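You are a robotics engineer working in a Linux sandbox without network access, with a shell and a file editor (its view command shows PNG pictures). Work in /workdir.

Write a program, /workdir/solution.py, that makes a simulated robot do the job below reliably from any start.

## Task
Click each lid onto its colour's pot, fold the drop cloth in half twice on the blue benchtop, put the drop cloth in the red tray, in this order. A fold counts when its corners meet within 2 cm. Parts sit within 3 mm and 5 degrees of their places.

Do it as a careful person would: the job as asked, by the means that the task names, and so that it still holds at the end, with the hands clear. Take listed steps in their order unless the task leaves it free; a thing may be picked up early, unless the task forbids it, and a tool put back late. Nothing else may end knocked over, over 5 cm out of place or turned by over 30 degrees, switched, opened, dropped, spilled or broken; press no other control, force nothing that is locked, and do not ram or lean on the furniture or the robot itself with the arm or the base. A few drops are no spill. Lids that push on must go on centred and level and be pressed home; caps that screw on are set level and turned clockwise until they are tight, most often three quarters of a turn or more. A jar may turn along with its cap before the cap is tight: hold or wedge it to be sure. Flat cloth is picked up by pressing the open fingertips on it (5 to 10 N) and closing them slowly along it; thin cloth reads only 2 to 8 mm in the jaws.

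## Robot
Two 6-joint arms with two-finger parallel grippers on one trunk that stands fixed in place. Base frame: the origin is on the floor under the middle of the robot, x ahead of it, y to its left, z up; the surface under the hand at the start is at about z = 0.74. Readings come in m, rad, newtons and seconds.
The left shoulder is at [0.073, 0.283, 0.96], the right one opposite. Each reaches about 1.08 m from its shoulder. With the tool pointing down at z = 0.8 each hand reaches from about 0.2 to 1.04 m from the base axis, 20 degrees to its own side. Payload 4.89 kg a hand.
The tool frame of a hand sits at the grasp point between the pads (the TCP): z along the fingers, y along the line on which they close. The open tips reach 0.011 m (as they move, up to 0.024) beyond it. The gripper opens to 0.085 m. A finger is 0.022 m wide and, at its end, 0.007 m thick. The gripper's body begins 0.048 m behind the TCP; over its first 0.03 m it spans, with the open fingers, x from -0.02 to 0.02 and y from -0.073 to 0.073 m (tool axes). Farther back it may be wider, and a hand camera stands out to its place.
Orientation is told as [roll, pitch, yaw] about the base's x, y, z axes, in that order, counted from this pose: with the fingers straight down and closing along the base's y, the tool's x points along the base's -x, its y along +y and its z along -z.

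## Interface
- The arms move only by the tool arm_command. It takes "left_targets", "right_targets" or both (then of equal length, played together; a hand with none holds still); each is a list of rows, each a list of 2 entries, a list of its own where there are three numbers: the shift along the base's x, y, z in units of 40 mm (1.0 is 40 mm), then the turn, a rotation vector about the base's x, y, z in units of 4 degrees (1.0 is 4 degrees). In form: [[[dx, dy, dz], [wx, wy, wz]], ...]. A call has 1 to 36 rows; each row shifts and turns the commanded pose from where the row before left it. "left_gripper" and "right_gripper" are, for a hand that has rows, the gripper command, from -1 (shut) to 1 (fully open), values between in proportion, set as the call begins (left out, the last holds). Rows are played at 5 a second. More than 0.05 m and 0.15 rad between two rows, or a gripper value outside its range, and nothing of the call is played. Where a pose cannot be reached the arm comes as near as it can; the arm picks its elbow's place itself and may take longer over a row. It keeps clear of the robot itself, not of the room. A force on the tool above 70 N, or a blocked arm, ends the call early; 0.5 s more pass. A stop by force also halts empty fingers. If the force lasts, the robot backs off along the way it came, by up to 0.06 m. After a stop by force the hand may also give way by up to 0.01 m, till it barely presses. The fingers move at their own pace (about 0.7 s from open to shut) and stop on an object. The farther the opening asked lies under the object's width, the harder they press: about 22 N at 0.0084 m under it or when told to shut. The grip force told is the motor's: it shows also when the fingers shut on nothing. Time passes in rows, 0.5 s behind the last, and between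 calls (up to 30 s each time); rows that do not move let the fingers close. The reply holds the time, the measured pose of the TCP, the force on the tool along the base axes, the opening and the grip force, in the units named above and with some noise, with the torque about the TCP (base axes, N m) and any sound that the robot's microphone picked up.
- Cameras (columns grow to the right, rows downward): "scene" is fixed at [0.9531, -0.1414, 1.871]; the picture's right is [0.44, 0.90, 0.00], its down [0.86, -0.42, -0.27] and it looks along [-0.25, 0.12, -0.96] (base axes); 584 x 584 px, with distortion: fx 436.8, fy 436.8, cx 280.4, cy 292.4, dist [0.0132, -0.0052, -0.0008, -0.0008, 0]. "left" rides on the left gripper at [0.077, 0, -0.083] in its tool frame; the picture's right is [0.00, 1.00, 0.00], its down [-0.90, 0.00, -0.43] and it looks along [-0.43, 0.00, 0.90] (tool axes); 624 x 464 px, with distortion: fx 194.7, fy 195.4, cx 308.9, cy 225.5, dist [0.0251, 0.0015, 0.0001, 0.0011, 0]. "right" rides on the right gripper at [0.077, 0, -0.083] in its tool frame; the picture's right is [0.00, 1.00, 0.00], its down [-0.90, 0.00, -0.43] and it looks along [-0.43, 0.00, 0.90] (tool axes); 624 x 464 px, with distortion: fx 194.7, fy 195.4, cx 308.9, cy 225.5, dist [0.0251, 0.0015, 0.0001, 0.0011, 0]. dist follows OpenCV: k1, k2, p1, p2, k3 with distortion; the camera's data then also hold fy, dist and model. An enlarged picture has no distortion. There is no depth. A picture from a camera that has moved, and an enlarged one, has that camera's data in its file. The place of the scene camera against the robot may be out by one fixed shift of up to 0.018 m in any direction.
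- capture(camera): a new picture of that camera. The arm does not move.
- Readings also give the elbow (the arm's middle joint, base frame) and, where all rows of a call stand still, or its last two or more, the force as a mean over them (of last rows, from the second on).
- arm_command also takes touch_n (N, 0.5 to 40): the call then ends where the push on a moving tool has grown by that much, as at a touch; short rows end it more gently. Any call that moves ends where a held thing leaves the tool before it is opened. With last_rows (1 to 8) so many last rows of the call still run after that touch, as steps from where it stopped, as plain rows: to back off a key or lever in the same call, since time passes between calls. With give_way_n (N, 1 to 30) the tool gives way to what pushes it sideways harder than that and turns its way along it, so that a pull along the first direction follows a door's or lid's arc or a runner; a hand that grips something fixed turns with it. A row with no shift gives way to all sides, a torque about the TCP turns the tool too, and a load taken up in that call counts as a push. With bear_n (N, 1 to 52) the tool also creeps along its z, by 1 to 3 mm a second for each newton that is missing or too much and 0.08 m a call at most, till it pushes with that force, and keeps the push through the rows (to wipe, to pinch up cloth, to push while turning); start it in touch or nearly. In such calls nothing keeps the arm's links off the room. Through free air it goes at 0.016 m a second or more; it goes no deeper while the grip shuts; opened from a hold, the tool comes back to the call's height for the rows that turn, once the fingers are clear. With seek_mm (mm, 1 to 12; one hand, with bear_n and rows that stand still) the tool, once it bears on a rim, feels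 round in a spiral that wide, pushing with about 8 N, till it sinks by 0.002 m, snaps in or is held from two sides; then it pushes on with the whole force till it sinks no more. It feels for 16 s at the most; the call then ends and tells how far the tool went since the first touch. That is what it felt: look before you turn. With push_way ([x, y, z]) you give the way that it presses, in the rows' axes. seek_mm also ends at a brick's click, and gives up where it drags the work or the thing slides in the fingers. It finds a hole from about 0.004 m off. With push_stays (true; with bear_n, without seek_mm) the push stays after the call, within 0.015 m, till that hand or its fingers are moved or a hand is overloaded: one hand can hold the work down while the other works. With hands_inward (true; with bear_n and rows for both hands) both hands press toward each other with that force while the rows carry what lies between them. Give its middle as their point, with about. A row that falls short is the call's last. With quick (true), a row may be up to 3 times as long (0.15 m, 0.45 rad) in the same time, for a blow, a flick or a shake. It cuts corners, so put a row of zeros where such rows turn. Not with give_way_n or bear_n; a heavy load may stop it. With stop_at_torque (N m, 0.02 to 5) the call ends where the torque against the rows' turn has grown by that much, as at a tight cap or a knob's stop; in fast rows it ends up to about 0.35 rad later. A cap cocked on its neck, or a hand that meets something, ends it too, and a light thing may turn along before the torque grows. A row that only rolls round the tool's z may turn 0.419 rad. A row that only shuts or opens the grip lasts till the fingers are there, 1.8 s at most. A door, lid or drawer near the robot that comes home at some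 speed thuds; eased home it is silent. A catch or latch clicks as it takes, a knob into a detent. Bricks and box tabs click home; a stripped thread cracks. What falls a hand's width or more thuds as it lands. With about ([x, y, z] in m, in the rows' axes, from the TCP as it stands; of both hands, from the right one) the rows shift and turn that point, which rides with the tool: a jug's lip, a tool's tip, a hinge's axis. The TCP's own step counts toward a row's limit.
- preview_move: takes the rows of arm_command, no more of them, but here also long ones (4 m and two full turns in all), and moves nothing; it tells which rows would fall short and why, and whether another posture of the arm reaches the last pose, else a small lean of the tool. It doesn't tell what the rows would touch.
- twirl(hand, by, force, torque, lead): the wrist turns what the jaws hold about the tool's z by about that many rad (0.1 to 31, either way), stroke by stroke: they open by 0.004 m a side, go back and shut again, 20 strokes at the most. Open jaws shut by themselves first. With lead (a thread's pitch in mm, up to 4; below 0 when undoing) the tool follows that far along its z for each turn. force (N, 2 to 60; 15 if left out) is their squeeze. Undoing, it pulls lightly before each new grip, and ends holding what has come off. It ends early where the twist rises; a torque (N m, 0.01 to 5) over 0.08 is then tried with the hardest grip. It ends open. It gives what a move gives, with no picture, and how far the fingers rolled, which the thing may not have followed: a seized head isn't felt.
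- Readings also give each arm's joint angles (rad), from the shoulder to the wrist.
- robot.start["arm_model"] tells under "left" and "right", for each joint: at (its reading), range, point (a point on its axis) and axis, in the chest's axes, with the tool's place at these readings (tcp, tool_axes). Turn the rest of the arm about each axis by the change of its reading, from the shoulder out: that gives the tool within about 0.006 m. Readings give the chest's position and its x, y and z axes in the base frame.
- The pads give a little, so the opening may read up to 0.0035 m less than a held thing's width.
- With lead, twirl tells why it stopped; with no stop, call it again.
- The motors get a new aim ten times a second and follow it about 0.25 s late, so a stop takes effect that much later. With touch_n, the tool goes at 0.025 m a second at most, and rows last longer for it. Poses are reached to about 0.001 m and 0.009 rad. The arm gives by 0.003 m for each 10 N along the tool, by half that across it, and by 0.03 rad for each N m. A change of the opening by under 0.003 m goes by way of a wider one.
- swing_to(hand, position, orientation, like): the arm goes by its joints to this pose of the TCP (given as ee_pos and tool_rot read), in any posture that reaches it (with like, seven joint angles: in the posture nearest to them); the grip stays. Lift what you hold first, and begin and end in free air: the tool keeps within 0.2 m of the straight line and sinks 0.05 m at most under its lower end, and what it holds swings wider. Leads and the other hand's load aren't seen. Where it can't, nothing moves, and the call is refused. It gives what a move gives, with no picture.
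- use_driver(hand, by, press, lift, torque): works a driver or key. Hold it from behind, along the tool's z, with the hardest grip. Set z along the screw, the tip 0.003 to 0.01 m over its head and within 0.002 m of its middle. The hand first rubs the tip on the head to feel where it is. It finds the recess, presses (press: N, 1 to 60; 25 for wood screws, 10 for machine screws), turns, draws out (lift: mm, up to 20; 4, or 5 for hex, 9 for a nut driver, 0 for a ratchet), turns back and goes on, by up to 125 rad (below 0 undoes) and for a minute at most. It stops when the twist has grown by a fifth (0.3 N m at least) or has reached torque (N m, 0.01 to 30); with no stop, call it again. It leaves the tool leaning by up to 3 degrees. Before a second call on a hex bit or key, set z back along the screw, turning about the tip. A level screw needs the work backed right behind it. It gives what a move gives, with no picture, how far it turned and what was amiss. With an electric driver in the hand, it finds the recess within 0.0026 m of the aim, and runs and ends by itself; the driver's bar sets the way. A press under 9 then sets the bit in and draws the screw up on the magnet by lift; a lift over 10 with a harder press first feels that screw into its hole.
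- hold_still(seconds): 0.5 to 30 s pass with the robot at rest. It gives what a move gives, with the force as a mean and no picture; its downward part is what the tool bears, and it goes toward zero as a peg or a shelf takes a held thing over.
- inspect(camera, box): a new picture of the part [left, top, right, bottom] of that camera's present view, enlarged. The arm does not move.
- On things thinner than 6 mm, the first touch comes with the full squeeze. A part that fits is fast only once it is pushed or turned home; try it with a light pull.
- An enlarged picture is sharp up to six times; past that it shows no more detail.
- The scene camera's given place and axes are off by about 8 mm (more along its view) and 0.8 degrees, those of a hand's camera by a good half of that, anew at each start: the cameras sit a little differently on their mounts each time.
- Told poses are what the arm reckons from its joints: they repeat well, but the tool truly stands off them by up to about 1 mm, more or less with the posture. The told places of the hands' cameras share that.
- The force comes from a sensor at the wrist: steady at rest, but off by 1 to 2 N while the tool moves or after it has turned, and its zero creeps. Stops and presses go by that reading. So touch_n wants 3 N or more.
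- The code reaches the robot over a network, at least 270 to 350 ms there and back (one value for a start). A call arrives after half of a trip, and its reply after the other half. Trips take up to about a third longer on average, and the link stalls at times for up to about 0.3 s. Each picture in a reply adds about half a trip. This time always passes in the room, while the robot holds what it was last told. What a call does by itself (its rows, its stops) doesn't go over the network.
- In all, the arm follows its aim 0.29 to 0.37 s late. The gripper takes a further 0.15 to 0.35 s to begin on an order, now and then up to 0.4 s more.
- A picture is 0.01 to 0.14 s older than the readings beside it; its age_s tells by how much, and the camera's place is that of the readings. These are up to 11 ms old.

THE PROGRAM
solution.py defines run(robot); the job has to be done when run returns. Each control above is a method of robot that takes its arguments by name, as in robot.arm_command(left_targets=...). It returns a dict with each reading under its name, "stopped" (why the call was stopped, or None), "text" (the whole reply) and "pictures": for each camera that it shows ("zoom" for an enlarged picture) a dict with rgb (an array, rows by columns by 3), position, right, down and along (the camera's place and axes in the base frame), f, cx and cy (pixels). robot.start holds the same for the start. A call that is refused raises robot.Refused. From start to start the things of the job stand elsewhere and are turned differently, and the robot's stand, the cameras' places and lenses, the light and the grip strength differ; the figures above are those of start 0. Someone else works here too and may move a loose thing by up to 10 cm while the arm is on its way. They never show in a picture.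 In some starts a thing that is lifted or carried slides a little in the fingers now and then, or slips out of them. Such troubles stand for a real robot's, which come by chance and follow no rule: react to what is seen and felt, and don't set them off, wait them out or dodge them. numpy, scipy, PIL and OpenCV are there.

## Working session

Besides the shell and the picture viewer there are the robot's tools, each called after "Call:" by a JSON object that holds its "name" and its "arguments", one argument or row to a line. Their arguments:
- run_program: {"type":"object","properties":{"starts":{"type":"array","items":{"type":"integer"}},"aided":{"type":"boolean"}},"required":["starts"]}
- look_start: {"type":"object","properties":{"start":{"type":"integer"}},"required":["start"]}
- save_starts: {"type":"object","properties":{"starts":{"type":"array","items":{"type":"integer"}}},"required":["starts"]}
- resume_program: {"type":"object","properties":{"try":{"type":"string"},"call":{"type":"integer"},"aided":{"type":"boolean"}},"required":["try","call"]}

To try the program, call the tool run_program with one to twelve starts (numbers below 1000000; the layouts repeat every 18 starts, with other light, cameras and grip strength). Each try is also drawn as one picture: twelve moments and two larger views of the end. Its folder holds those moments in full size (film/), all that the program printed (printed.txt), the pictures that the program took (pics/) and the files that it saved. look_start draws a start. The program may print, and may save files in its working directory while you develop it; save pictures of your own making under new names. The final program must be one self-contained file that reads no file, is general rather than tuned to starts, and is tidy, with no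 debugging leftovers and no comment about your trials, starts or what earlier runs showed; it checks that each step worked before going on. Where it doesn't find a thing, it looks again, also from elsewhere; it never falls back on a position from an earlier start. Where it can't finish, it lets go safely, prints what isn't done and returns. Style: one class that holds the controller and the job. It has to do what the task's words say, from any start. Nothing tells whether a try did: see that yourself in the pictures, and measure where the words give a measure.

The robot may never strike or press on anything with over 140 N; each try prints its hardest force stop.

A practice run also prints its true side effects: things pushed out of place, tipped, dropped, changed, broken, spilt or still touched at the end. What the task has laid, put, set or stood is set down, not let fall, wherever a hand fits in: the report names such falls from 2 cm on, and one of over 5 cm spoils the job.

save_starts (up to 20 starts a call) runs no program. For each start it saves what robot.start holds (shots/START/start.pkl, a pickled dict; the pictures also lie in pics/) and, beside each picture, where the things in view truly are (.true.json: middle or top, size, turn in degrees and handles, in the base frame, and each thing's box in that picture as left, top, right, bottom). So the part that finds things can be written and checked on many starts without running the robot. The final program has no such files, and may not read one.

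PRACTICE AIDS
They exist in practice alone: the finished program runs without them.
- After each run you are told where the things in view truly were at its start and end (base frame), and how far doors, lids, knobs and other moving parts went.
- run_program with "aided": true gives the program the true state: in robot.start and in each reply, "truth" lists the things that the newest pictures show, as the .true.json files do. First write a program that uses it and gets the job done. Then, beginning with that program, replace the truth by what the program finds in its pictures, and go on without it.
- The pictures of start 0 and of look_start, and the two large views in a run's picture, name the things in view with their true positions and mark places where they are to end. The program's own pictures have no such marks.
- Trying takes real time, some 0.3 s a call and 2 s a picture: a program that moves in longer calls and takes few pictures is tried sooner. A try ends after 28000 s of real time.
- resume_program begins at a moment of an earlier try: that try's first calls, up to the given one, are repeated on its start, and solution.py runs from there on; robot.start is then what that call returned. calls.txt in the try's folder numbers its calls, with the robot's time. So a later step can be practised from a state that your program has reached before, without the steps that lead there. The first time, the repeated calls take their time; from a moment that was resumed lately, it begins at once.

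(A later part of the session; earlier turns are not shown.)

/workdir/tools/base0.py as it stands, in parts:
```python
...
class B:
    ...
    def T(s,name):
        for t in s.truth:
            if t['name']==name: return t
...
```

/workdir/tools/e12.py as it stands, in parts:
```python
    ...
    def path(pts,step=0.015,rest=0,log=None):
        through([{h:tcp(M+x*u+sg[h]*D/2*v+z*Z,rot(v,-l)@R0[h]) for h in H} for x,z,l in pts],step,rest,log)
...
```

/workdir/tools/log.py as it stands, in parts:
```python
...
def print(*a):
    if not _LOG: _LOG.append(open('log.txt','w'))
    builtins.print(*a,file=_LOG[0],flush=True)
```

Call:
{"name": "run_program", "arguments": {
  "starts": [201,202,205,206,208,209,211,215],
  "aided": true
}}

```text
start 201: the program ran to its end; ended at 66 s after 35 calls; force stops 0; side effects: none; picture: runs/019_start201/film.png
truly, at the start (base frame, m): red pot lid middle [0.689, 0.402, 0.746], turned 82.0 degrees; orange pot lid middle [0.714, 0.278, 0.746], turned -178.0 degrees; yellow pot lid middle [0.73, 0.563, 0.746], turned 91.0 degrees; green pot lid middle [0.81, 0.42, 0.746], turned 16.0 degrees; blue pot lid middle [0.893, 0.595, 0.746], turned 149.0 degrees; purple pot lid middle [0.81, 0.294, 0.746], turned 0.0 degrees; pink pot lid middle [0.78, 0.498, 0.746], turned -158.0 degrees; black pot lid middle [0.658, 0.166, 0.746], turned 108.0 degrees; drop cloth middle [0.863, 0.008, 0.741], its own corners [[0.706, 0.201, 0.741], [0.721, -0.196, 0.741], [1.018, -0.181, 0.741], [1.003, 0.206, 0.741]], 100% lying open; blue benchtop top [0.985, 0.05, 0.74], turned 0.0 degrees; cloth tray top [0.959, -0.366, 0.744], turned -94.0 degrees
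truly, at the end (base frame, m): red pot lid middle [0.689, 0.402, 0.746], turned 82.0 degrees; orange pot lid middle [0.714, 0.278, 0.746], turned -178.0 degrees; green pot lid middle [0.81, 0.42, 0.746], turned 16.0 degrees; blue pot lid middle [0.893, 0.595, 0.746], turned 149.0 degrees; purple pot lid middle [0.81, 0.294, 0.746], turned 0.0 degrees; pink pot lid middle [0.78, 0.498, 0.746], turned -158.0 degrees; black pot lid middle [0.658, 0.166, 0.746], turned 108.0 degrees; drop cloth middle [0.863, 0.008, 0.741], its own corners [[0.706, 0.201, 0.741], [0.721, -0.196, 0.741], [1.018, -0.181, 0.741], [1.003, 0.206, 0.741]], 100% lying open; blue benchtop top [0.985, 0.05, 0.74], turned 0.0 degrees; cloth tray top [0.959, -0.366, 0.744], turned -94.0 degrees; paint pot set middle [0.915, 0.385, 0.758], turned -90.0 degrees

start 202: the program ran to its end; ended at 61 s after 35 calls; force stops 0; side effects: none; picture: runs/019_start202/film.png
truly, at the start (base frame, m): red pot lid middle [0.662, -0.08, 0.746], turned 175.0 degrees; orange pot lid middle [0.764, 0.048, 0.746], turned -22.0 degrees; yellow pot lid middle [0.69, 0.306, 0.746], turned -178.0 degrees; green pot lid middle [0.752, 0.407, 0.746], turned 5.0 degrees; blue pot lid middle [0.789, 0.262, 0.746], turned -117.0 degrees; purple pot lid middle [0.78, 0.122, 0.746], turned -44.0 degrees; pink pot lid middle [0.715, 0.149, 0.746], turned -86.0 degrees; black pot lid middle [0.646, 0.145, 0.746], turned 93.0 degrees; drop cloth middle [0.864, -0.172, 0.741], its own corners [[0.701, 0.016, 0.741], [0.728, -0.38, 0.741], [1.025, -0.356, 0.741], [0.998, 0.031, 0.741]], 100% lying open; blue benchtop top [0.985, -0.15, 0.74], turned 0.0 degrees; cloth tray top [0.792, -0.543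, 0.744], turned -86.0 degrees; red tray middle [0.792, -0.543, 0.755], turned -86.0 degrees
truly, at the end (base frame, m): red pot lid middle [0.662, -0.08, 0.746], turned 175.0 degrees; orange pot lid middle [0.764, 0.048, 0.746], turned -22.0 degrees; yellow pot lid middle [0.69, 0.306, 0.746], turned -178.0 degrees; blue pot lid middle [0.789, 0.262, 0.746], turned -117.0 degrees; purple pot lid middle [0.78, 0.122, 0.746], turned -44.0 degrees; pink pot lid middle [0.715, 0.149, 0.746], turned -86.0 degrees; black pot lid middle [0.646, 0.145, 0.746], turned 93.0 degrees; drop cloth middle [0.864, -0.172, 0.741], its own corners [[0.701, 0.016, 0.741], [0.728, -0.38, 0.741], [1.025, -0.356, 0.741], [0.998, 0.031, 0.741]], 100% lying open; blue benchtop top [0.985, -0.15, 0.74], turned 0.0 degrees; cloth tray top [0.792, -0.543, 0.744], turned -86.0 degrees; paint pot set middle [0.915, 0.185, 0.758], turned -90.0 degrees

start 205: the program ran to its end; ended at 64 s after 35 calls; force stops 0; side effects: none; picture: runs/019_start205/film.png
truly, at the start (base frame, m): red pot lid middle [0.851, 0.255, 0.746], turned -33.0 degrees; orange pot lid middle [0.722, 0.448, 0.746], turned -126.0 degrees; yellow pot lid middle [0.737, 0.597, 0.746], turned -170.0 degrees; green pot lid middle [0.84, 0.377, 0.746], turned 168.0 degrees; blue pot lid middle [0.778, 0.25, 0.746], turned -9.0 degrees; purple pot lid middle [0.713, 0.27, 0.746], turned 172.0 degrees; pink pot lid middle [0.854, 0.442, 0.746], turned -5.0 degrees; black pot lid middle [0.805, 0.559, 0.746], turned -32.0 degrees; drop cloth middle [0.882, 0.008, 0.741], its own corners [[0.717, 0.194, 0.741], [0.749, -0.202, 0.741], [1.045, -0.174, 0.741], [1.013, 0.212, 0.741]], 100%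 lying open; blue benchtop top [1.035, 0.05, 0.74], turned 0.0 degrees; cloth tray top [0.92, -0.372, 0.744], turned -107.0 degrees; paint pot set middle [0.965, 0.385, 0.758], turned -90.0 degrees
truly, at the end (base frame, m): red pot lid middle [0.851, 0.255, 0.746], turned -33.0 degrees; orange pot lid middle [0.722, 0.448, 0.746], turned -126.0 degrees; yellow pot lid middle [0.737, 0.597, 0.746], turned -170.0 degrees; green pot lid middle [0.84, 0.377, 0.746], turned 168.0 degrees; blue pot lid middle [0.778, 0.25, 0.746], turned -9.0 degrees; purple pot lid middle [0.713, 0.27, 0.746], turned 172.0 degrees; pink pot lid middle [0.854, 0.442, 0.746], turned -5.0 degrees; black pot lid middle [0.805, 0.559, 0.746], turned -32.0 degrees; drop cloth middle [0.882, 0.008, 0.741], its own corners [[0.717, 0.194, 0.741], [0.749, -0.202, 0.741], [1.045, -0.174, 0.741], [1.013, 0.212, 0.741]], 100% lying open; blue benchtop top [1.035, 0.05, 0.74], turned 0.0 degrees; cloth tray top [0.92, -0.372, 0.744], turned -107.0 degrees; paint pot set middle [0.965, 0.385, 0.758], turned -90.0 degrees

start 206: the program ran to its end; ended at 61 s after 35 calls; force stops 0; side effects: none; picture: runs/019_start206/film.png
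truly, at the start (base frame, m): red pot lid middle [0.75, 0.335, 0.746], turned 8.0 degrees; orange pot lid middle [0.667, 0.346, 0.746], turned 110.0 degrees; yellow pot lid middle [0.639, 0.487, 0.746], turned -50.0 degrees; green pot lid middle [0.744, 0.454, 0.746], turned 30.0 degrees; blue pot lid middle [0.719, 0.536, 0.746], turned 115.0 degrees; purple pot lid middle [0.684, 0.255, 0.746], turned 57.0 degrees; pink pot lid middle [0.924, 0.596, 0.746], turned 174.0 degrees; black pot lid middle [0.599, 0.23, 0.746], turned 4.0 degrees; drop cloth middle [0.764, 0.006, 0.741], its own corners [[0.602, 0.194, 0.741], [0.628, -0.202, 0.741], [0.925, -0.178, 0.741], [0.898, 0.208, 0.741]], 100% lying open; blue benchtop top [0.935, 0.05, 0.74], turned 0.0 degrees; cloth tray top [0.785, -0.374, 0.744], turned -104.0 degrees; paint pot set middle [0.865, 0.385, 0.758], turned -90.0 degrees
truly, at the end (base frame, m): red pot lid middle [0.75, 0.335, 0.746], turned 8.0 degrees; orange pot lid middle [0.667, 0.346, 0.746], turned 110.0 degrees; yellow pot lid middle [0.639, 0.487, 0.746], turned -50.0 degrees; green pot lid middle [0.744, 0.454, 0.746], turned 30.0 degrees; blue pot lid middle [0.719, 0.536, 0.746], turned 115.0 degrees; purple pot lid middle [0.684, 0.255, 0.746], turned 57.0 degrees; pink pot lid middle [0.924, 0.596, 0.746], turned 174.0 degrees; black pot lid middle [0.599, 0.23, 0.746], turned 4.0 degrees; drop cloth middle [0.764, 0.006, 0.741], its own corners [[0.602, 0.194, 0.741], [0.628, -0.202, 0.741], [0.925, -0.178, 0.741], [0.898, 0.208, 0.741]], 100% lying open; blue benchtop top [0.935, 0.05, 0.74], turned 0.0 degrees; cloth tray top [0.785, -0.374, 0.744], turned -104.0 degrees; paint pot set middle [0.865, 0.385, 0.758],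 turned -90.0 degrees

start 208: the program ran to its end; ended at 66 s after 35 calls; force stops 0; side effects: none; picture: runs/019_start208/film.png
truly, at the start (base frame, m): red pot lid middle [0.843, 0.256, 0.746], turned -10.0 degrees; orange pot lid middle [0.772, 0.198, 0.746], turned -2.0 degrees; yellow pot lid middle [0.763, 0.435, 0.746], turned -83.0 degrees; green pot lid middle [0.847, 0.441, 0.746], turned 105.0 degrees; blue pot lid middle [0.959, 0.529, 0.746], turned -135.0 degrees; purple pot lid middle [0.711, 0.19, 0.746], turned -4.0 degrees; pink pot lid middle [0.739, 0.508, 0.746], turned -122.0 degrees; black pot lid middle [0.864, 0.357, 0.746], turned -118.0 degrees; drop cloth middle [0.917, -0.023, 0.741], its own corners [[0.755, 0.166, 0.741], [0.78, -0.23, 0.741], [1.077, -0.208, 0.741], [1.052, 0.179, 0.741]], 100% lying open; blue benchtop top [1.035, 0.0, 0.74], turned 0.0 degrees; cloth tray top [0.886, -0.409, 0.744], turned -81.0 degrees
truly, at the end (base frame, m): red pot lid middle [0.843, 0.256, 0.746], turned -10.0 degrees; orange pot lid middle [0.772, 0.198, 0.746], turned -2.0 degrees; yellow pot lid middle [0.763, 0.435, 0.746], turned -83.0 degrees; green pot lid middle [0.847, 0.441, 0.746], turned 105.0 degrees; blue pot lid middle [0.959, 0.529, 0.746], turned -135.0 degrees; purple pot lid middle [0.711, 0.19, 0.746], turned -4.0 degrees; pink pot lid middle [0.739, 0.508, 0.746], turned -122.0 degrees; black pot lid middle [0.864, 0.357, 0.746], turned -118.0 degrees; drop cloth middle [0.917, -0.023, 0.741], its own corners [[0.755, 0.166, 0.741], [0.78, -0.23, 0.741], [1.077, -0.208, 0.741], [1.052, 0.179, 0.741]], 100% lying open; blue benchtop top [1.035, 0.0, 0.74], turned 0.0 degrees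; cloth tray top [0.886, -0.409, 0.744], turned -81.0 degrees; paint pot set middle [0.965, 0.335, 0.758], turned -90.0 degrees

start 209: the program ran to its end; ended at 61 s after 35 calls; force stops 0; side effects: none; picture: runs/019_start209/film.png
truly, at the start (base frame, m): red pot lid middle [0.76, 0.223, 0.746], turned 19.0 degrees; orange pot lid middle [0.807, 0.299, 0.746], turned -18.0 degrees; yellow pot lid middle [0.677, 0.225, 0.746], turned -80.0 degrees; green pot lid middle [0.687, 0.435, 0.746], turned -104.0 degrees; blue pot lid middle [0.664, 0.297, 0.746], turned -4.0 degrees; purple pot lid middle [0.744, 0.308, 0.746], turned -179.0 degrees; pink pot lid middle [0.785, 0.443, 0.746], turned -18.0 degrees; black pot lid middle [0.789, 0.529, 0.746], turned 45.0 degrees; drop cloth middle [0.85, -0.028, 0.741], its own corners [[0.687, 0.16, 0.741], [0.715, -0.236, 0.741], [1.011, -0.212, 0.741], [0.984, 0.174, 0.741]], 100% lying open; blue benchtop top [0.985, 0.0, 0.74], turned 0.0 degrees; cloth tray top [0.845, -0.408, 0.744], turned -114.0 degrees
truly, at the end (base frame, m): red pot lid middle [0.76, 0.223, 0.746], turned 19.0 degrees; orange pot lid middle [0.807, 0.299, 0.746], turned -18.0 degrees; yellow pot lid middle [0.677, 0.225, 0.746], turned -80.0 degrees; green pot lid middle [0.687, 0.435, 0.746], turned -104.0 degrees; blue pot lid middle [0.664, 0.297, 0.746], turned -4.0 degrees; purple pot lid middle [0.744, 0.308, 0.746], turned -179.0 degrees; pink pot lid middle [0.785, 0.443, 0.746], turned -18.0 degrees; black pot lid middle [0.789, 0.529, 0.746], turned 45.0 degrees; drop cloth middle [0.85, -0.028, 0.741], its own corners [[0.687, 0.16, 0.741], [0.715, -0.236, 0.741], [1.011, -0.212, 0.741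], [0.984, 0.174, 0.741]], 100% lying open; blue benchtop top [0.985, 0.0, 0.74], turned 0.0 degrees; cloth tray top [0.845, -0.408, 0.744], turned -114.0 degrees; paint pot set middle [0.915, 0.335, 0.758], turned -90.0 degrees

start 211: the program ran to its end; ended at 63 s after 35 calls; force stops 0; side effects: none; picture: runs/019_start211/film.png
truly, at the start (base frame, m): red pot lid middle [0.615, 0.26, 0.746], turned -79.0 degrees; orange pot lid middle [0.63, 0.364, 0.746], turned -10.0 degrees; yellow pot lid middle [0.632, 0.433, 0.746], turned 131.0 degrees; green pot lid middle [0.631, 0.529, 0.746], turned 51.0 degrees; blue pot lid middle [0.739, 0.294, 0.746], turned -99.0 degrees; purple pot lid middle [0.707, 0.2, 0.746], turned 118.0 degrees; pink pot lid middle [0.727, 0.376, 0.746], turned -140.0 degrees; black pot lid middle [0.775, 0.532, 0.746], turned 120.0 degrees; drop cloth middle [0.786, -0.043, 0.741], its own corners [[0.622, 0.144, 0.741], [0.652, -0.252, 0.741], [0.948, -0.227, 0.741], [0.919, 0.16, 0.741]], 100% lying open; blue benchtop top [0.935, 0.0, 0.74], turned 0.0 degrees; cloth tray top [0.896, -0.389, 0.744], turned -111.0 degrees; paint pot set middle [0.865, 0.335, 0.758], turned -90.0 degrees
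truly, at the end (base frame, m): red pot lid middle [0.615, 0.26, 0.746], turned -79.0 degrees; orange pot lid middle [0.63, 0.364, 0.746], turned -10.0 degrees; yellow pot lid middle [0.632, 0.433, 0.746], turned 131.0 degrees; green pot lid middle [0.631, 0.529, 0.746], turned 51.0 degrees; blue pot lid middle [0.739, 0.294, 0.746], turned -99.0 degrees; purple pot lid middle [0.707, 0.2, 0.746], turned 118.0 degrees; pink pot lid middle [0.727, 0.376, 0.746], turned -140.0 degrees; black pot lid middle [0.775, 0.532, 0.746], turned 120.0 degrees; drop cloth middle [0.786, -0.043, 0.741], its own corners [[0.622, 0.144, 0.741], [0.652, -0.252, 0.741], [0.948, -0.227, 0.741], [0.919, 0.16, 0.741]], 100% lying open; blue benchtop top [0.935, 0.0, 0.74], turned 0.0 degrees; cloth tray top [0.896, -0.389, 0.744], turned -111.0 degrees; paint pot set middle [0.865, 0.335, 0.758], turned -90.0 degrees

start 215: the program ran to its end; ended at 66 s after 35 calls; force stops 0; side effects: none; picture: runs/019_start215/film.png
truly, at the start (base frame, m): red pot lid middle [0.703, 0.392, 0.746], turned -44.0 degrees; orange pot lid middle [0.669, 0.252, 0.746], turned 4.0 degrees; yellow pot lid middle [0.617, 0.329, 0.746], turned 27.0 degrees; green pot lid middle [0.866, 0.49, 0.746], turned 170.0 degrees; blue pot lid middle [0.617, 0.458, 0.746], turned 9.0 degrees; purple pot lid middle [0.61, 0.232, 0.746], turned -93.0 degrees; pink pot lid middle [0.695, 0.148, 0.746], turned -22.0 degrees; black pot lid middle [0.688, 0.321, 0.746], turned 22.0 degrees; drop cloth middle [0.86, -0.08, 0.741], its own corners [[0.703, 0.113, 0.741], [0.718, -0.284, 0.741], [1.015, -0.269, 0.741], [1.0, 0.118, 0.741]], 100% lying open; blue benchtop top [0.935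, -0.05, 0.74], turned 0.0 degrees; cloth tray top [0.788, -0.458, 0.744], turned -91.0 degrees
truly, at the end (base frame, m): red pot lid middle [0.703, 0.392, 0.746], turned -44.0 degrees; orange pot lid middle [0.669, 0.252, 0.746], turned 4.0 degrees; yellow pot lid middle [0.617, 0.329, 0.746], turned 27.0 degrees; green pot lid middle [0.866, 0.49, 0.746], turned 170.0 degrees; blue pot lid middle [0.617, 0.458, 0.746], turned 9.0 degrees; purple pot lid middle [0.61, 0.232, 0.746], turned -93.0 degrees; pink pot lid middle [0.695, 0.148, 0.746], turned -22.0 degrees; black pot lid middle [0.688, 0.321, 0.746], turned 22.0 degrees; drop cloth middle [0.86, -0.08, 0.741], its own corners [[0.703, 0.113, 0.741], [0.718, -0.284, 0.741], [1.015, -0.269, 0.741], [1.0, 0.118, 0.741]], 100% lying open; blue benchtop top [0.935, -0.05, 0.74], turned 0.0 degrees; cloth tray top [0.788, -0.458, 0.744], turned -91.0 degrees; paint pot set middle [0.865, 0.285, 0.758], turned -90.0 degrees
```

```bash
cd /workdir; grep -h "reach" runs/019*/log.txt | cut -c1-260; mkdir -p src; cat > src/a_head.py <<'E'
"""Click the lids onto their pots, fold the drop cloth twice and lay it in the red tray."""
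import cv2
import numpy as np
from scipy import ndimage
from scipy.optimize import least_squares, linear_sum_assignment
from scipy.spatial.transform import Rotation

X, Y, Z = np.eye(3)
SIDE = {"left": 1, "right": -1}
HANDS = tuple(SIDE)

# Sizes of the things and of the hand (m).
BENCH = 0.74
CLOTH_TOP = BENCH + 0.002
LID_RADIUS, LID_HEIGHT = 0.020, 0.012
PAINT_RADIUS, POT_HEIGHT = 0.014, 0.036
SEAT = 0.028                                # a closed lid stands this much higher than a loose one
TRAY_SIZE, TRAY_HEIGHT = (0.28, 0.21), 0.03
TIP = 0.0243                                # shut fingertips beyond the TCP
CAMERA = np.array([0.077, 0.0, -0.083])     # hand camera in the tool frame

# Parts of a hand camera's picture that are enlarged.
WIDE = [104, 0, 520, 310]
CLOSE = [162, 70, 462, 294]


def unit(vector):
    return vector / np.linalg.norm(vector)


def level(point, z=BENCH):
    return np.array([point[0], point[1], z])


def turn(axis, degrees):
    return Rotation.from_rotvec(np.radians(degrees) * axis).as_matrix()


def heading(vector):
    return np.degrees(np.arctan2(vector[1], vector[0]))


def attitude(yaw=0.0, lean=0.0):
    """Tool axes with the fingers pointing down, leant forward and then turned about the vertical."""
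    return turn(Z, yaw) @ turn(Y, -lean) @ np.diag([-1.0, 1.0, -1.0])


class Job:
    """The controller and the job. A pose is (place of the shut fingertips, tool axes)."""

    def __init__(self, robot):
        self.robot = robot
        self.reply = robot.start
        self.aim = {hand: self.pose(hand) for hand in HANDS}
        self.mount_error = {camera: np.zeros(6) for camera in ("scene",) + HANDS}
        self.bench = None

    def pose(self, hand):
        axes = Rotation.from_euler("xyz", self.reply[hand + "_tool_rot"]).as_matrix() @ attitude()
        return np.array(self.reply[hand + "_ee_pos"]) + TIP * axes[:, 2], axes

E
cat > src/b_see.py <<'E'
    # ------------------------------------------------------------------ pictures

    def prepare(self, camera, picture):
        """Adds what later steps need: the mount's axes and log colours relative to the bench's."""
        log = np.log(np.asarray(picture["rgb"], np.float32) + 8)
        some = log[::3, ::3].reshape(-1, 3)
        blueness = some[:, 2] - some[:, 0]
        bench = np.median(some[blueness >= np.percentile(blueness, 90) - 0.2], axis=0)
        mount = self.pose(camera)[1] if camera in HANDS else np.eye(3)
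        return dict(picture, camera=camera, mount=mount, tone=log - bench)

    def viewpoint(self, picture):
        """The camera's place and axes (as rows), with the error of its mount taken out."""
        shift, twist = self.mount_error[picture["camera"]].reshape(2, 3) @ picture["mount"].T
        axes = np.array([picture["right"], picture["down"], picture["along"]])
        return picture["position"] + shift, Rotation.from_rotvec(twist).apply(axes)

    def project(self, picture, points):
        eye, axes = self.viewpoint(picture)
        local = (points - eye) @ axes.T
        depth = np.maximum(local[..., 2], 1e-3)
        x, y = np.clip(local[..., 0] / depth, -4, 4), np.clip(local[..., 1] / depth, -4, 4)
        k1, k2, p1, p2, k3 = picture.get("dist", np.zeros(5))
        r2 = x * x + y * y
        radial = 1 + r2 * (k1 + r2 * (k2 + r2 * k3))
        x, y = (x * radial + 2 * p1 * x * y + p2 * (r2 + 2 * x * x),
                y * radial + 2 * p2 * x * y + p1 * (r2 + 2 * y * y))
        return picture["cx"] + picture["f"] * x, picture["cy"] + picture.get("fy", picture["f"]) * y

    def tones(self, picture, points):
        """The colours seen at a two-dimensional array of points; NaN outside the picture."""
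        columns, rows = self.project(picture, points)
        return cv2.remap(picture["tone"], columns.astype(np.float32), rows.astype(np.float32),
                         cv2.INTER_LINEAR, borderValue=(np.nan,) * 3)

    @staticmethod
    def grid(middle, half_u, half_v, step, u=X):
        """A level array of points: rows advance along u, columns to its left."""
        along, across = (step * np.arange(-round(half / step), round(half / step) + 1) for half in (half_u, half_v))
        return middle + along[:, None, None] * u + across[None, :, None] * np.cross(Z, u)

E
cat > tools/off.py <<'E'
import pickle,glob,sys,types,numpy as np,cv2
sys.path.insert(0,'/workdir')
from tools.layouts import truth
from scipy.spatial.transform import Rotation as Rot
S=types.ModuleType('S'); exec(compile(''.join(open(f).read() for f in sorted(glob.glob('/workdir/src/[a-z]_*.py'))),'/workdir/build.py','exec'),S.__dict__)
open('/workdir/build.py','w').write(''.join(open(f).read() for f in sorted(glob.glob('/workdir/src/[a-z]_*.py'))))
np.set_printoptions(precision=4,suppress=True,linewidth=200)
def job():
    r=types.SimpleNamespace(start=pickle.load(open('/workdir/shots/0/start.pkl','rb'))); return S.Job(r)
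def load(d):
    J=job(); out=[]
    for e in pickle.load(open(d+'/data.pkl','rb')):
        h=e['hand']
        if h!='scene':
            J.reply=dict(J.reply); J.reply[h+'_ee_pos']=e['pose'][0]; J.reply[h+'_tool_rot']=Rot.from_matrix(e['pose'][1]@np.diag([-1.,1,-1])).as_euler('xyz')
        p=J.prepare(h,e['pic']); p.update(tag=e['tag'],truth=e['truth'],pose=e['pose']); out.append(p)
    return J,out
def show(t): return np.clip(np.exp(np.nan_to_num(t,nan=-3))*np.array([88,123,158])-8,0,255).astype(np.uint8)
def mont(ims,cols,fn='/tmp/m.png'):
    ims=[np.dstack([i]*3) if i.ndim==2 else i for i in ims]
    h=max(i.shape[0] for i in ims)+2; w=max(i.shape[1] for i in ims)+2; W=np.zeros((h*((len(ims)+cols-1)//cols),w*cols,3),np.uint8)
    for k,i in enumerate(ims): W[h*(k//cols):h*(k//cols)+i.shape[0],w*(k%cols):w*(k%cols)+i.shape[1]]=i
    cv2.imwrite(fn,W[...,::-1])
E
cat > /tmp/t.py <<'E'
from tools.off import *
for d in sorted(glob.glob('runs/019*')):
    J,P=load(d); T=P[-1]['truth']
    for p in P:
        if p['tag'] in('scene','cloth') or p is P[10]:
            K=np.array(T['drop cloth']['centre']); b=np.array(T['blue benchtop']['top'])
            def st(t):
                t=t.reshape(-1,3); t=t[np.isfinite(t[:,0])]
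                if not len(t): return None
                f=np.c_[t.mean(1),t[:,0]-t[:,2],t[:,0]-t[:,1]]
                return ' '.join('%.2f/%.2f/%.2f'%tuple(np.percentile(f[:,i],[2,50,98])) for i in range(3))
            print(d[-3:],p['camera'][:2],'cloth',st(J.tones(p,J.grid(K,.12,.17,.004))),'| bench',st(J.tones(p,J.grid(K+[.25,0,0],.06,.3,.004))),'| tray',st(J.tones(p,J.grid(np.array(T['cloth tray']['top']),.09,.07,.004))),'| floor',st(J.tones(p,J.grid(b-[.4,0,0],.03,.3,.004))))
E
PYTHONPATH=. python3 /tmp/t.py
```

```text
cal 31.4 ('left', [0.8182, -0.0792, 0.9329], [2.2, -1.0, -1.9], 0.0, 27.5) ['left hand out of reach, approached as far as the arm can: row 20 (row 20: joint 3 at its end (1 is at the shoulder); short by 0.036 m and 0.035 rad)']
cloth 20.6 ('right', [0.8942, -0.0293, 1.0091], [-0.1, 0.0, -0.3], 0.0, 20.6) ['right hand out of reach, approached as far as the arm can: row 10 (row 10: joint 3 at its end (1 is at the shoulder); short by 0.007 m and 0.07 rad)']Traceback (most recent call last):
  File "/tmp/t.py", line 1, in <module>
    from tools.off import *
  File "/workdir/tools/off.py", line 1, in <module>
    import pickle,glob,sys,types,numpy as np,cv2
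ModuleNotFoundError: No module named 'cv2'
```

```bash
cd /workdir; echo $PYTHONPATH; cat > py <<'E'
#!/bin/bash
cd /workdir; PYTHONPATH=/workdir:$PYTHONPATH exec python3 "$@"
E
chmod +x py; ./py /tmp/t.py
```

```text
201 sc cloth -0.06/0.48/0.55 -0.14/0.71/1.61 -0.27/0.31/0.74 | bench -0.37/0.00/0.06 -0.04/-0.01/1.35 -0.03/-0.01/1.12 | tray -0.31/-0.21/-0.11 1.39/1.51/1.66 1.14/1.25/1.39 | floor -0.45/-0.35/-0.23 0.54/0.60/0.62 0.28/0.30/0.32
201 ri cloth -0.01/0.50/0.58 -0.16/0.71/1.64 -0.28/0.32/0.76 | bench -1.18/-0.06/0.03 -0.04/-0.00/1.29 -0.03/-0.00/1.16 | tray -0.51/-0.40/-0.32 1.55/1.66/1.76 1.25/1.36/1.45 | floor None
201 le cloth -0.18/0.55/0.63 -0.04/0.72/1.67 -0.21/0.32/0.81 | bench -1.38/-0.08/0.12 -0.02/0.05/0.70 -0.03/0.03/0.35 | tray None | floor None
202 sc cloth -0.04/0.48/0.53 -0.09/0.69/1.59 -0.22/0.30/0.76 | bench -0.04/0.01/0.06 -0.04/-0.00/0.04 -0.03/-0.00/0.03 | tray -0.39/-0.15/-0.07 1.19/1.36/1.52 0.97/1.13/1.27 | floor -0.58/-0.45/-0.34 0.53/0.60/0.65 0.27/0.31/0.35
202 ri cloth -0.06/0.44/0.60 -0.19/0.72/1.65 -0.32/0.31/0.80 | bench -1.19/-0.07/0.04 -0.04/0.00/0.57 -0.04/-0.01/0.29 | tray -0.45/-0.32/-0.20 1.48/1.59/1.67 1.20/1.31/1.39 | floor None
202 le cloth -0.22/0.55/0.62 -0.00/0.76/1.72 -0.23/0.30/0.81 | bench -1.51/-0.12/0.08 0.03/0.10/0.77 -0.03/0.02/0.36 | tray None | floor None
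205 sc cloth -0.08/0.45/0.50 -0.13/0.70/1.61 -0.26/0.31/0.76 | bench -0.05/0.00/0.04 -0.03/0.00/0.03 -0.02/0.00/0.02 | tray -0.59/-0.17/0.04 1.12/1.41/1.52 0.91/1.17/1.27 | floor -0.46/-0.36/0.20 0.10/0.59/0.62 0.06/0.31/0.32
205 ri cloth -0.03/0.49/0.55 -0.18/0.73/1.67 -0.31/0.31/0.82 | bench -1.15/-0.06/0.03 -0.03/0.01/0.56 -0.03/-0.00/0.28 | tray -0.59/-0.44/-0.33 1.57/1.67/1.75 1.26/1.36/1.44 | floor None
205 le cloth -0.23/0.53/0.61 -0.04/0.75/1.71 -0.21/0.33/0.86 | bench -1.31/-0.07/0.09 -0.00/0.06/0.72 -0.01/0.03/0.38 | tray None | floor None
206 sc cloth -0.14/0.38/0.47 -0.10/0.72/1.61 -0.24/0.31/0.75 | bench -0.03/0.01/0.07 -0.05/-0.01/0.02 -0.03/-0.01/0.02 | tray -0.44/-0.31/-0.22 0.45/1.61/1.72 0.44/1.33/1.43 | floor -0.46/-0.34/-0.23 0.44/0.60/0.64 0.24/0.31/0.34
206 ri cloth -0.08/0.44/0.53 -0.19/0.71/1.65 -0.32/0.31/0.77 | bench -1.16/-0.05/0.05 -0.05/-0.01/0.56 -0.04/-0.01/0.29 | tray -0.63/-0.47/-0.39 1.53/1.64/1.74 1.24/1.34/1.44 | floor None
206 le cloth -0.23/0.49/0.58 -0.08/0.72/1.68 -0.25/0.31/0.86 | bench -1.17/-0.02/0.09 -0.01/0.03/0.66 -0.03/0.01/0.34 | tray None | floor None
208 sc cloth -0.06/0.47/0.54 -0.04/0.72/1.59 -0.20/0.32/0.76 | bench -0.07/0.01/0.08 -0.03/-0.00/0.03 -0.02/-0.00/0.02 | tray -0.72/-0.23/-0.16 0.16/1.63/1.72 0.16/1.35/1.44 | floor -0.31/-0.17/-0.09 0.59/0.62/0.66 0.31/0.32/0.35
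208 ri cloth -0.00/0.51/0.58 -0.16/0.72/1.65 -0.29/0.31/0.79 | bench -1.12/-0.04/0.03 -0.03/0.00/0.53 -0.03/-0.00/0.27 | tray -0.37/-0.29/-0.20 1.52/1.61/1.68 1.24/1.32/1.40 | floor None
208 le cloth -0.22/0.51/0.59 0.02/0.75/1.71 -0.20/0.31/0.80 | bench -1.23/-0.12/0.11 0.01/0.07/0.69 -0.03/0.02/0.35 | tray None | floor None
209 sc cloth -0.07/0.44/0.52 -0.07/0.66/1.54 -0.20/0.28/0.71 | bench -0.05/0.00/0.06 -0.04/-0.01/0.03 -0.02/-0.00/0.02 | tray -0.41/-0.20/-0.12 1.30/1.48/1.58 1.07/1.23/1.33 | floor -0.48/-0.38/0.07 0.18/0.59/0.62 0.11/0.31/0.33
209 ri cloth -0.05/0.49/0.55 -0.19/0.70/1.67 -0.32/0.30/0.78 | bench -1.12/-0.05/0.04 -0.04/-0.00/0.54 -0.04/-0.00/0.28 | tray -1.00/-0.56/-0.38 1.37/1.66/1.76 1.13/1.34/1.45 | floor None
209 le cloth -0.26/0.50/0.60 -0.00/0.74/1.72 -0.20/0.31/0.84 | bench -1.77/-0.11/0.04 0.01/0.07/0.74 -0.02/0.03/0.37 | tray None | floor None
211 sc cloth -0.18/0.35/0.45 -0.12/0.70/1.62 -0.24/0.31/0.77 | bench -0.58/-0.02/0.04 -0.04/-0.01/1.61 -0.02/-0.00/1.35 | tray -0.80/-0.39/-0.28 1.21/1.62/1.74 1.05/1.35/1.46 | floor -0.44/-0.29/-0.13 0.57/0.59/0.62 0.30/0.31/0.33
211 ri cloth -0.11/0.40/0.48 -0.18/0.72/1.66 -0.30/0.32/0.82 | bench -1.21/-0.07/0.03 -0.04/0.00/0.96 -0.02/0.01/0.88 | tray -0.56/-0.48/-0.39 1.55/1.67/1.76 1.26/1.37/1.45 | floor None
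211 le cloth -0.14/0.45/0.55 -0.12/0.72/1.68 -0.27/0.31/0.88 | bench -1.07/-0.01/0.08 -0.03/0.02/0.66 -0.02/0.01/0.33 | tray -1.15/-1.01/-0.88 0.88/1.33/1.47 0.83/1.21/1.31 | floor None
215 sc cloth -0.16/0.40/0.51 -0.07/0.72/1.62 -0.22/0.31/0.78 | bench -0.05/-0.00/0.06 -0.03/-0.00/0.03 -0.03/-0.01/0.01 | tray -0.33/-0.23/-0.17 1.45/1.54/1.64 1.19/1.28/1.37 | floor -0.49/-0.34/-0.22 0.57/0.60/0.62 0.29/0.30/0.32
215 ri cloth -0.06/0.48/0.55 -0.18/0.72/1.64 -0.29/0.32/0.79 | bench -1.15/-0.04/0.03 -0.04/0.00/0.52 -0.03/0.00/0.28 | tray -0.37/-0.30/-0.22 1.45/1.56/1.64 1.19/1.29/1.37 | floor None
215 le cloth -0.17/0.55/0.62 -0.11/0.71/1.66 -0.27/0.30/0.80 | bench -1.13/-0.02/0.15 -0.03/0.03/0.60 -0.03/0.01/0.31 | tray None | floor None
```

```bash
cd /workdir; python3 - <<'E'
s=open('src/b_see.py').read()
old=s[s.index("        some = log[::3"):s.index("        mount = self.pose")]
new='''        some = cv2.blur(log, (3, 3))[::3, ::3].reshape(-1, 3)
        blueness = some[:, 2] - some[:, 0]
        counts, steps = np.histogram(blueness, np.arange(0.26, 0.9, 0.02))
        commonest = steps[np.argmax(ndimage.gaussian_filter1d(counts, 1))] + 0.01
        apart = np.abs(blueness - commonest)
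        bench = np.median(some[apart <= apart.min() + 0.04], axis=0)
'''
s=s.replace(old,new)
s+='''    def calibrate(self, pictures, middle):
        """Finds the mount errors at which all pictures agree on where the cloth's paint spots lie."""
        step, patch, search = 0.001, 18, 40
        points = self.grid(level(middle, CLOTH_TOP), 0.19, 0.24, step)
        flats = [cv2.GaussianBlur(np.nan_to_num(self.tones(p, points)), (0, 0), 1.2) for p in pictures]
        border = patch + search
        inner = flats[0].mean(axis=2)[border:-border, border:-border]
        sightings = []
        for spot, (j, i) in enumerate(cv2.goodFeaturesToTrack(inner, 60, 0.01, 22, blockSize=15)[:, 0].astype(int) + border):
            template = flats[0][i - patch:i + patch + 1, j - patch:j + patch + 1]
            for index, flat in enumerate(flats):
                match = cv2.matchTemplate(flat[i - border:i + border + 1, j - border:j + border + 1],
                                          template, cv2.TM_CCOEFF_NORMED)
                if match.max() > 0.9:
                    sightings.append((spot, index, points[i, j] + step * level(self.summit(match) - search, 0)))
        spots, indices, places = map(np.array, zip(*sightings))
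        cameras = list(self.mount_error)
        owner = np.array([cameras.index(pictures[k]["camera"]) for k in indices])
        mounts = np.array([pictures[k]["mount"] for k in indices])
        eyes = np.array([pictures[k]["position"] for k in indices])
        usual = np.outer([1.0, 0.6, 0.6], [0.01] * 3 + [0.012] * 3)

        def disagreement(scaled):
            errors = (scaled.reshape(3, 6) * usual)[owner]
            origins = eyes + np.einsum("nij,nj->ni", mounts, errors[:, :3])
            rays = Rotation.from_rotvec(np.einsum("nij,nj->ni", mounts, errors[:, 3:])).apply(places - eyes)
            hits = (origins + rays * ((CLOTH_TOP - origins[:, 2]) / rays[:, 2])[:, None])[:, :2]
            means = np.column_stack([np.bincount(spots, c) / np.bincount(spots) for c in hits.T])
            return np.r_[(hits - means[spots]).ravel() / 0.0005, scaled]

        rough = least_squares(disagreement, np.zeros(18), loss="soft_l1")
        fine = least_squares(disagreement, rough.x, loss="cauchy")
        self.mount_error = dict(zip(cameras, fine.x.reshape(3, 6) * usual))
        self.dbg = np.bincount(indices), [float(np.round(0.5 * np.median(np.linalg.norm(fine.fun[:-18].reshape(-1, 2)[indices == k], axis=1)), 2)) for k in range(len(pictures))]

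    @staticmethod
    def summit(score):
        """The row and column of the highest score, to a fraction of a cell."""
        i, j = np.clip(np.unravel_index(np.argmax(score), score.shape), 1, np.array(score.shape) - 2)
        lines = np.array([score[i - 1:i + 2, j], score[i, j - 1:j + 2]])
        bend = np.maximum(2 * lines[:, 1] - lines[:, 0] - lines[:, 2], 1e-9)
        return np.array([i, j]) + np.clip((lines[:, 2] - lines[:, 0]) / (2 * bend), -1, 1)

    # ------------------------------------------------------------------ finding lids and pots

    @staticmethod
    def hue(tone):
        """A colour with its brightness played down, so that shade counts for little."""
        return tone - 0.7 * tone.mean(axis=-1, keepdims=True)

    def circles(self, picture, middle, half, radius):
        """Rough middles of round outlines of this radius, at the height of the given middle."""
        step = 0.0015
        points = self.grid(middle, half, half, step)
        flat = cv2.GaussianBlur(np.nan_to_num(self.hue(self.tones(picture, points))), (0, 0), 0.8)
        du, dv = np.gradient(flat, axis=(0, 1))
        uu, vv, uv = (du * du).sum(axis=2), (dv * dv).sum(axis=2), (du * dv).sum(axis=2)
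        offsets = self.grid(np.zeros(3), radius + 0.004, radius + 0.004, step)
        ring = np.exp(-((np.linalg.norm(offsets, axis=2) - radius) / step) ** 2)
        angle = 2 * np.arctan2(offsets[..., 1], offsets[..., 0])
        score = sum(cv2.filter2D(part / (uu + vv + 0.002), -1, ring * wave(angle) / ring.sum())
                    for part, wave in ((uu - vv, np.cos), (2 * uv, np.sin)))
        peaks = (score > 0.4) & (score == ndimage.maximum_filter(score, round(2 * radius / step)))
        return points[peaks][np.argsort(-score[peaks])]

    def fit_disc(self, picture, top, radius, height=0.0):
        """Fits the outline of a standing cylinder of one colour: (middle of its top, colour, share seen)."""
        angles = np.radians(np.arange(0, 360, 5))
        normals = np.column_stack([np.cos(angles), np.sin(angles), 0 * angles])
        eye = self.viewpoint(picture)[0]
        for span in (0.005, 0.002):
            facing = normals @ (eye - top) > radius
            radii = radius + span * np.linspace(-1.5, 1.5, 31)
            inside = self.hue(self.tones(picture, top + normals[:, None] * np.linspace(0.2, 0.7, 6)[:, None] * radius))
            colour = np.median(np.nan_to_num(inside), axis=(0, 1))
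            rays = (top - height * facing[:, None] * Z)[:, None] + normals[:, None] * radii[:, None]
            unlike = np.nan_to_num(np.linalg.norm(self.hue(self.tones(picture, rays)) - colour, axis=2))
            rise = ndimage.gaussian_filter1d(unlike, 1.5, axis=1, order=1)
            rise = np.maximum(rise, 0) / (rise.max(axis=1, keepdims=True).clip(0) + 0.01)
            shifts = self.grid(np.zeros(3), span, span, span / 10)
            score = sum(np.interp(radius + shifts @ normal, radii, row) for normal, row in zip(normals, rise))
            top = top + level(self.summit(score) - 10, 0) * span / 10
        edged = np.mean((unlike[:, -3] - unlike[:, 2] > 0.12) & (np.abs(rise.argmax(axis=1) - 15) < 7))
        even = np.mean(np.linalg.norm(inside - colour, axis=2) < 0.2)
        return top, colour, edged * even

'''
open('src/b_see.py','w').write(s)
E
cat > /tmp/t.py <<'E'
from tools.off import *
import time
for d in sorted(glob.glob('runs/019*')):
    J,P=load(d); T=P[-1]['truth']; K=np.array(T['drop cloth']['centre']); t=time.time()
    J.calibrate([P[2]]+[p for p in P if p['tag']=='cal'],K)
    print(d[-3:],round(time.time()-t,1),J.dbg,{k:np.round(v*1000,1).tolist() for k,v in J.mount_error.items()})
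    o=[]
    for p in P:
        if p['tag'].startswith('lid'):
            l=np.array(T[p['tag'][4:]+' pot lid']['centre'])+[0,0,.006]; c,col,q=J.fit_disc(p,l,0.02,0.012); o.append((np.round(1000*(c-l)[:2],1).tolist(),round(q,2)))
        if p['tag'] in('pots','pot'):
            c0=S.level(T['paint pot set']['centre'],.776); e=[]
            for dx in(-.03,.03):
                for dy in(-.09,-.03,.03,.09):
                    l=c0+[dx,dy,0]; c,col,q=J.fit_disc(p,l,0.014)
                    if q>0.7: e.append(1000*(c-l)[:2])
            o.append((p['tag'],len(e),np.round(np.mean(e,0),1).tolist(),np.round(np.std(e,0),1).tolist()))
    print('   ',str(o).replace('np.float64',''))
E
./py /tmp/t.py
```

```text
201 1.0 (array([60, 45, 34, 48, 42, 38, 48]), [0.23, 0.19, 0.32, 0.24, 0.2, 0.18, 0.21]) {'scene': [-2.0, -0.4, 8.9, -8.1, -1.2, -7.9], 'left': [0.9, -0.4, -4.6, -1.2, 0.3, -6.4], 'right': [3.9, -2.4, -9.7, 5.3, -12.3, -8.1]}
    [([-0.2, 0.2], (1.0)), ([0.5, -1.2], (0.99)), ([-0.1, 0.7], (0.9)), ('pots', 6, [-0.2, 0.2], [0.6, 0.6]), ('pot', 5, [1.0, 0.9], [0.4, 0.7]), ('pot', 3, [0.8, -0.1], [0.5, 0.8])]
202 0.9 (array([60, 41, 27, 45, 42, 37, 50]), [0.16, 0.21, 0.32, 0.23, 0.21, 0.24, 0.28]) {'scene': [-0.5, -0.2, -22.3, 3.6, 10.8, 4.8], 'left': [-2.9, -3.7, 1.4, 2.5, -3.2, 0.3], 'right': [-5.6, -1.9, 4.5, -5.0, 2.4, 6.1]}
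    [([0.1, -0.5], (1.0)), ([-0.3, -0.8], (0.96)), ([0.3, -1.5], (0.85)), ('pots', 8, [0.1, -0.9], [0.2, 0.3]), ('pot', 5, [-0.5, -1.3], [0.3, 0.4]), ('pot', 3, [0.4, -0.7], [0.3, 0.3])]
205 0.9 (array([60, 40, 31, 46, 42, 39, 51]), [0.17, 0.22, 0.37, 0.3, 0.32, 0.39, 0.35]) {'scene': [2.1, 6.2, 11.9, 7.9, -9.0, 10.4], 'left': [1.4, -0.6, -2.1, -0.1, -4.5, -8.2], 'right': [-1.9, -3.0, -0.4, 1.1, -1.0, -4.3]}
    [([-0.7, -0.1], (1.0)), ([0.2, -0.8], (0.97)), ([-1.3, 0.1], (0.69)), ('pots', 8, [-0.6, -0.0], [1.0, 0.5]), ('pot', 5, [-0.0, 1.3], [0.7, 0.7]), ('pot', 3, [0.3, 0.0], [0.8, 0.8])]
206 0.8 (array([60, 40, 32, 48, 41, 34, 49]), [0.21, 0.27, 0.54, 0.25, 0.42, 0.46, 0.34]) {'scene': [3.6, -15.8, -12.7, 33.6, -1.1, -0.4], 'left': [-4.7, 0.8, 5.3, -2.3, -1.7, 11.4], 'right': [-5.5, 3.0, 5.3, 6.8, -1.1, 17.7]}
    [([0.9, -0.0], (0.99)), ([0.5, -0.7], (0.99)), ([1.0, 0.6], (0.93)), ('pots', 8, [0.1, 0.4], [1.0, 0.4]), ('pot', 5, [2.3, 0.5], [0.9, 0.7]), ('pot', 3, [1.0, 0.1], [0.6, 0.5])]
208 0.9 (array([60, 43, 33, 47, 45, 36, 53]), [0.3, 0.24, 0.27, 0.24, 0.23, 0.25, 0.29]) {'scene': [-0.3, -4.4, -15.1, 18.1, 2.2, 2.3], 'left': [6.3, 0.3, -4.2, 5.5, -5.5, -3.5], 'right': [5.0, 0.3, -9.9, 3.4, -0.7, -4.4]}
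    [([1.4, 0.1], (1.0)), ([1.2, 0.2], (0.99)), ([1.2, 0.5], (0.96)), ('pots', 5, [0.7, -0.2], [0.5, 0.4]), ('pot', 5, [2.6, 0.8], [0.8, 0.9]), ('pot', 4, [1.1, 0.1], [0.7, 0.7])]
209 0.9 (array([60, 39, 32, 49, 40, 35, 47]), [0.18, 0.44, 0.3, 0.24, 0.18, 0.23, 0.28]) {'scene': [9.2, -1.6, 2.5, -1.4, -0.7, -16.1], 'left': [2.8, 2.2, -8.8, -3.2, -0.8, 13.8], 'right': [-1.2, 4.7, -0.8, 1.5, -21.0, 13.2]}
    [([0.6, 0.3], (1.0)), ([-0.1, -0.4], (0.97)), ([0.1, 0.7], (0.76)), ('pots', 8, [0.2, 0.7], [0.9, 0.9]), ('pot', 5, [3.0, 1.8], [1.2, 1.3]), ('pot', 4, [1.3, 1.3], [0.7, 1.6])]
211 0.9 (array([60, 44, 33, 49, 37, 30, 49]), [0.19, 0.3, 0.5, 0.33, 0.36, 0.47, 0.27]) {'scene': [-12.9, -4.6, -17.0, -12.4, -4.2, -9.2], 'left': [-5.0, -1.0, 15.6, 5.0, 1.8, 0.8], 'right': [-1.7, -0.8, -3.4, -3.9, -2.8, -4.8]}
    [([-1.0, -1.4], (1.0)), ([1.4, -1.6], (1.0)), ([0.1, -1.7], (0.72)), ('pots', 8, [0.6, -1.4], [0.6, 0.5]), ('pot', 4, [-0.4, -1.8], [0.5, 0.5]), ('pot', 3, [0.5, -1.5], [0.9, 0.7])]
215 0.9 (array([60, 45, 31, 49, 45, 36, 54]), [0.12, 0.23, 0.31, 0.24, 0.21, 0.25, 0.33]) {'scene': [-8.8, -5.6, 2.8, 2.7, 10.1, 14.6], 'left': [-0.2, -7.1, 3.8, 1.2, 0.2, -13.6], 'right': [0.7, -1.7, -10.1, 6.6, 2.1, -14.1]}
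    [([-0.4, 0.1], (1.0)), ([-0.0, -0.6], (1.0)), ([-0.5, 0.1], (0.97)), ('pots', 8, [-0.8, 0.2], [0.8, 0.6]), ('pot', 5, [-0.1, 1.3], [0.6, 1.0]), ('pot', 3, [0.2, 0.1], [0.6, 1.0])]
```

```bash
cd /workdir; cat > /tmp/t.py <<'E'
from tools.off import *
D=[]
for d in sorted(glob.glob('runs/019*')):
    J,P=load(d); T=P[-1]['truth']; K=np.array(T['drop cloth']['centre'])
    D.append((J,P,T,K))
for ct in (0.741,0.742,0.743):
  S.CLOTH_TOP=ct
  for J,P,T,K in D:
    J.mount_error={c:np.zeros(6) for c in J.mount_error}; J.calibrate([P[2]]+[p for p in P if p['tag']=='cal'],K)
  print('cloth top',ct,np.mean([J.dbg[1] for J,*_ in D]))
  for r,z in [(.014,.776),(.0145,.776),(.015,.776),(.0145,.777),(.015,.777),(.0145,.778)]:
    M={};SD={};Q=[]
    for J,P,T,K in D:
        for k,p in enumerate(P[-3:]):
            c0=S.level(T['paint pot set']['centre'],z); e=[]
            for dx in(-.03,.03):
                for dy in(-.09,-.03,.03,.09):
                    l=c0+[dx,dy,0]; c,col,q=J.fit_disc(p,l,r)
                    if q>0.7: e.append(1000*(c-l)[:2]); Q.append(q)
            if e: M.setdefault(k,[]).append(np.mean(e,0)); SD.setdefault(k,[]).append(np.std(e,0))
    print(r,z,len(Q),round(np.mean(Q),3),[(np.round(np.mean(M[k],0),2).tolist(),np.round(np.mean(SD[k],0),2).tolist()) for k in M])
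E
./py /tmp/t.py
```

```text
cloth top 0.741 0.27625
0.014 0.776 115 0.962 [([-0.41, -0.05], [0.76, 0.61]), ([0.01, 0.09], [0.84, 0.39]), ([-0.1, -0.15], [0.67, 0.46])]
0.0145 0.776 23 0.838 [([0.93, 0.27], [0.04, 0.16]), ([0.98, 0.67], [0.4, 0.25]), ([0.51, -0.29], [0.39, 0.42])]
0.015 0.776 4 0.747 [([1.51, 0.79], [0.0, 0.0]), ([2.2, 0.7], [0.0, 0.0])]
0.0145 0.777 9 0.781 [([0.52, 0.55], [0.0, 0.0]), ([0.44, 0.28], [0.0, 0.0]), ([0.19, 0.21], [0.0, 0.0])]
0.015 0.777 3 0.722 [([0.83, 1.07], [0.0, 0.0]), ([0.01, -0.46], [0.0, 0.0])]
0.0145 0.778 6 0.778 [([0.21, 0.6], [0.0, 0.0]), ([-0.97, -0.55], [0.0, 0.0])]
cloth top 0.742 0.27875
0.014 0.776 124 0.955 [([0.0, -0.12], [0.7, 0.53]), ([1.0, 0.43], [0.66, 0.79]), ([0.71, -0.09], [0.63, 0.8])]
0.0145 0.776 38 0.881 [([1.3, 0.09], [0.16, 0.14]), ([1.77, 0.78], [0.63, 0.69]), ([1.26, -0.57], [0.38, 0.42])]
0.015 0.776 5 0.744 [([1.78, 0.7], [0.0, 0.0]), ([3.39, 1.74], [0.0, 0.0])]
0.0145 0.777 21 0.848 [([1.1, 0.12], [0.02, 0.21]), ([0.92, 0.6], [0.35, 0.19]), ([0.46, -0.21], [0.35, 0.45])]
0.015 0.777 4 0.743 [([1.52, 0.82], [0.0, 0.0]), ([2.09, 0.62], [0.0, 0.0])]
0.0145 0.778 9 0.773 [([0.52, 0.57], [0.0, 0.0]), ([0.88, 0.46], [0.0, 0.0]), ([-0.14, 0.46], [0.0, 0.0])]
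cloth top 0.743 0.2782142857142857
0.014 0.776 127 0.957 [([0.54, -0.14], [0.66, 0.71]), ([2.2, 0.91], [0.81, 1.01]), ([1.46, -0.03], [0.6, 1.1])]
0.0145 0.776 51 0.904 [([1.91, -0.2], [0.16, 0.11]), ([1.96, 0.99], [1.0, 1.07]), ([1.72, -0.4], [0.61, 1.03])]
0.015 0.776 5 0.758 [([2.46, 0.4], [0.0, 0.0]), ([3.97, 2.29], [0.0, 0.0]), ([2.48, -1.94], [0.0, 0.0])]
0.0145 0.777 39 0.882 [([1.35, 0.12], [0.18, 0.07]), ([1.65, 0.87], [0.68, 0.71]), ([1.19, -0.62], [0.38, 0.41])]
0.015 0.777 5 0.744 [([1.79, 0.69], [0.0, 0.0]), ([3.36, 1.74], [0.0, 0.0])]
0.0145 0.778 20 0.853 [([1.1, 0.11], [0.02, 0.21]), ([0.76, 0.76], [0.41, 0.24]), ([0.48, -0.27], [0.26, 0.45])]
```

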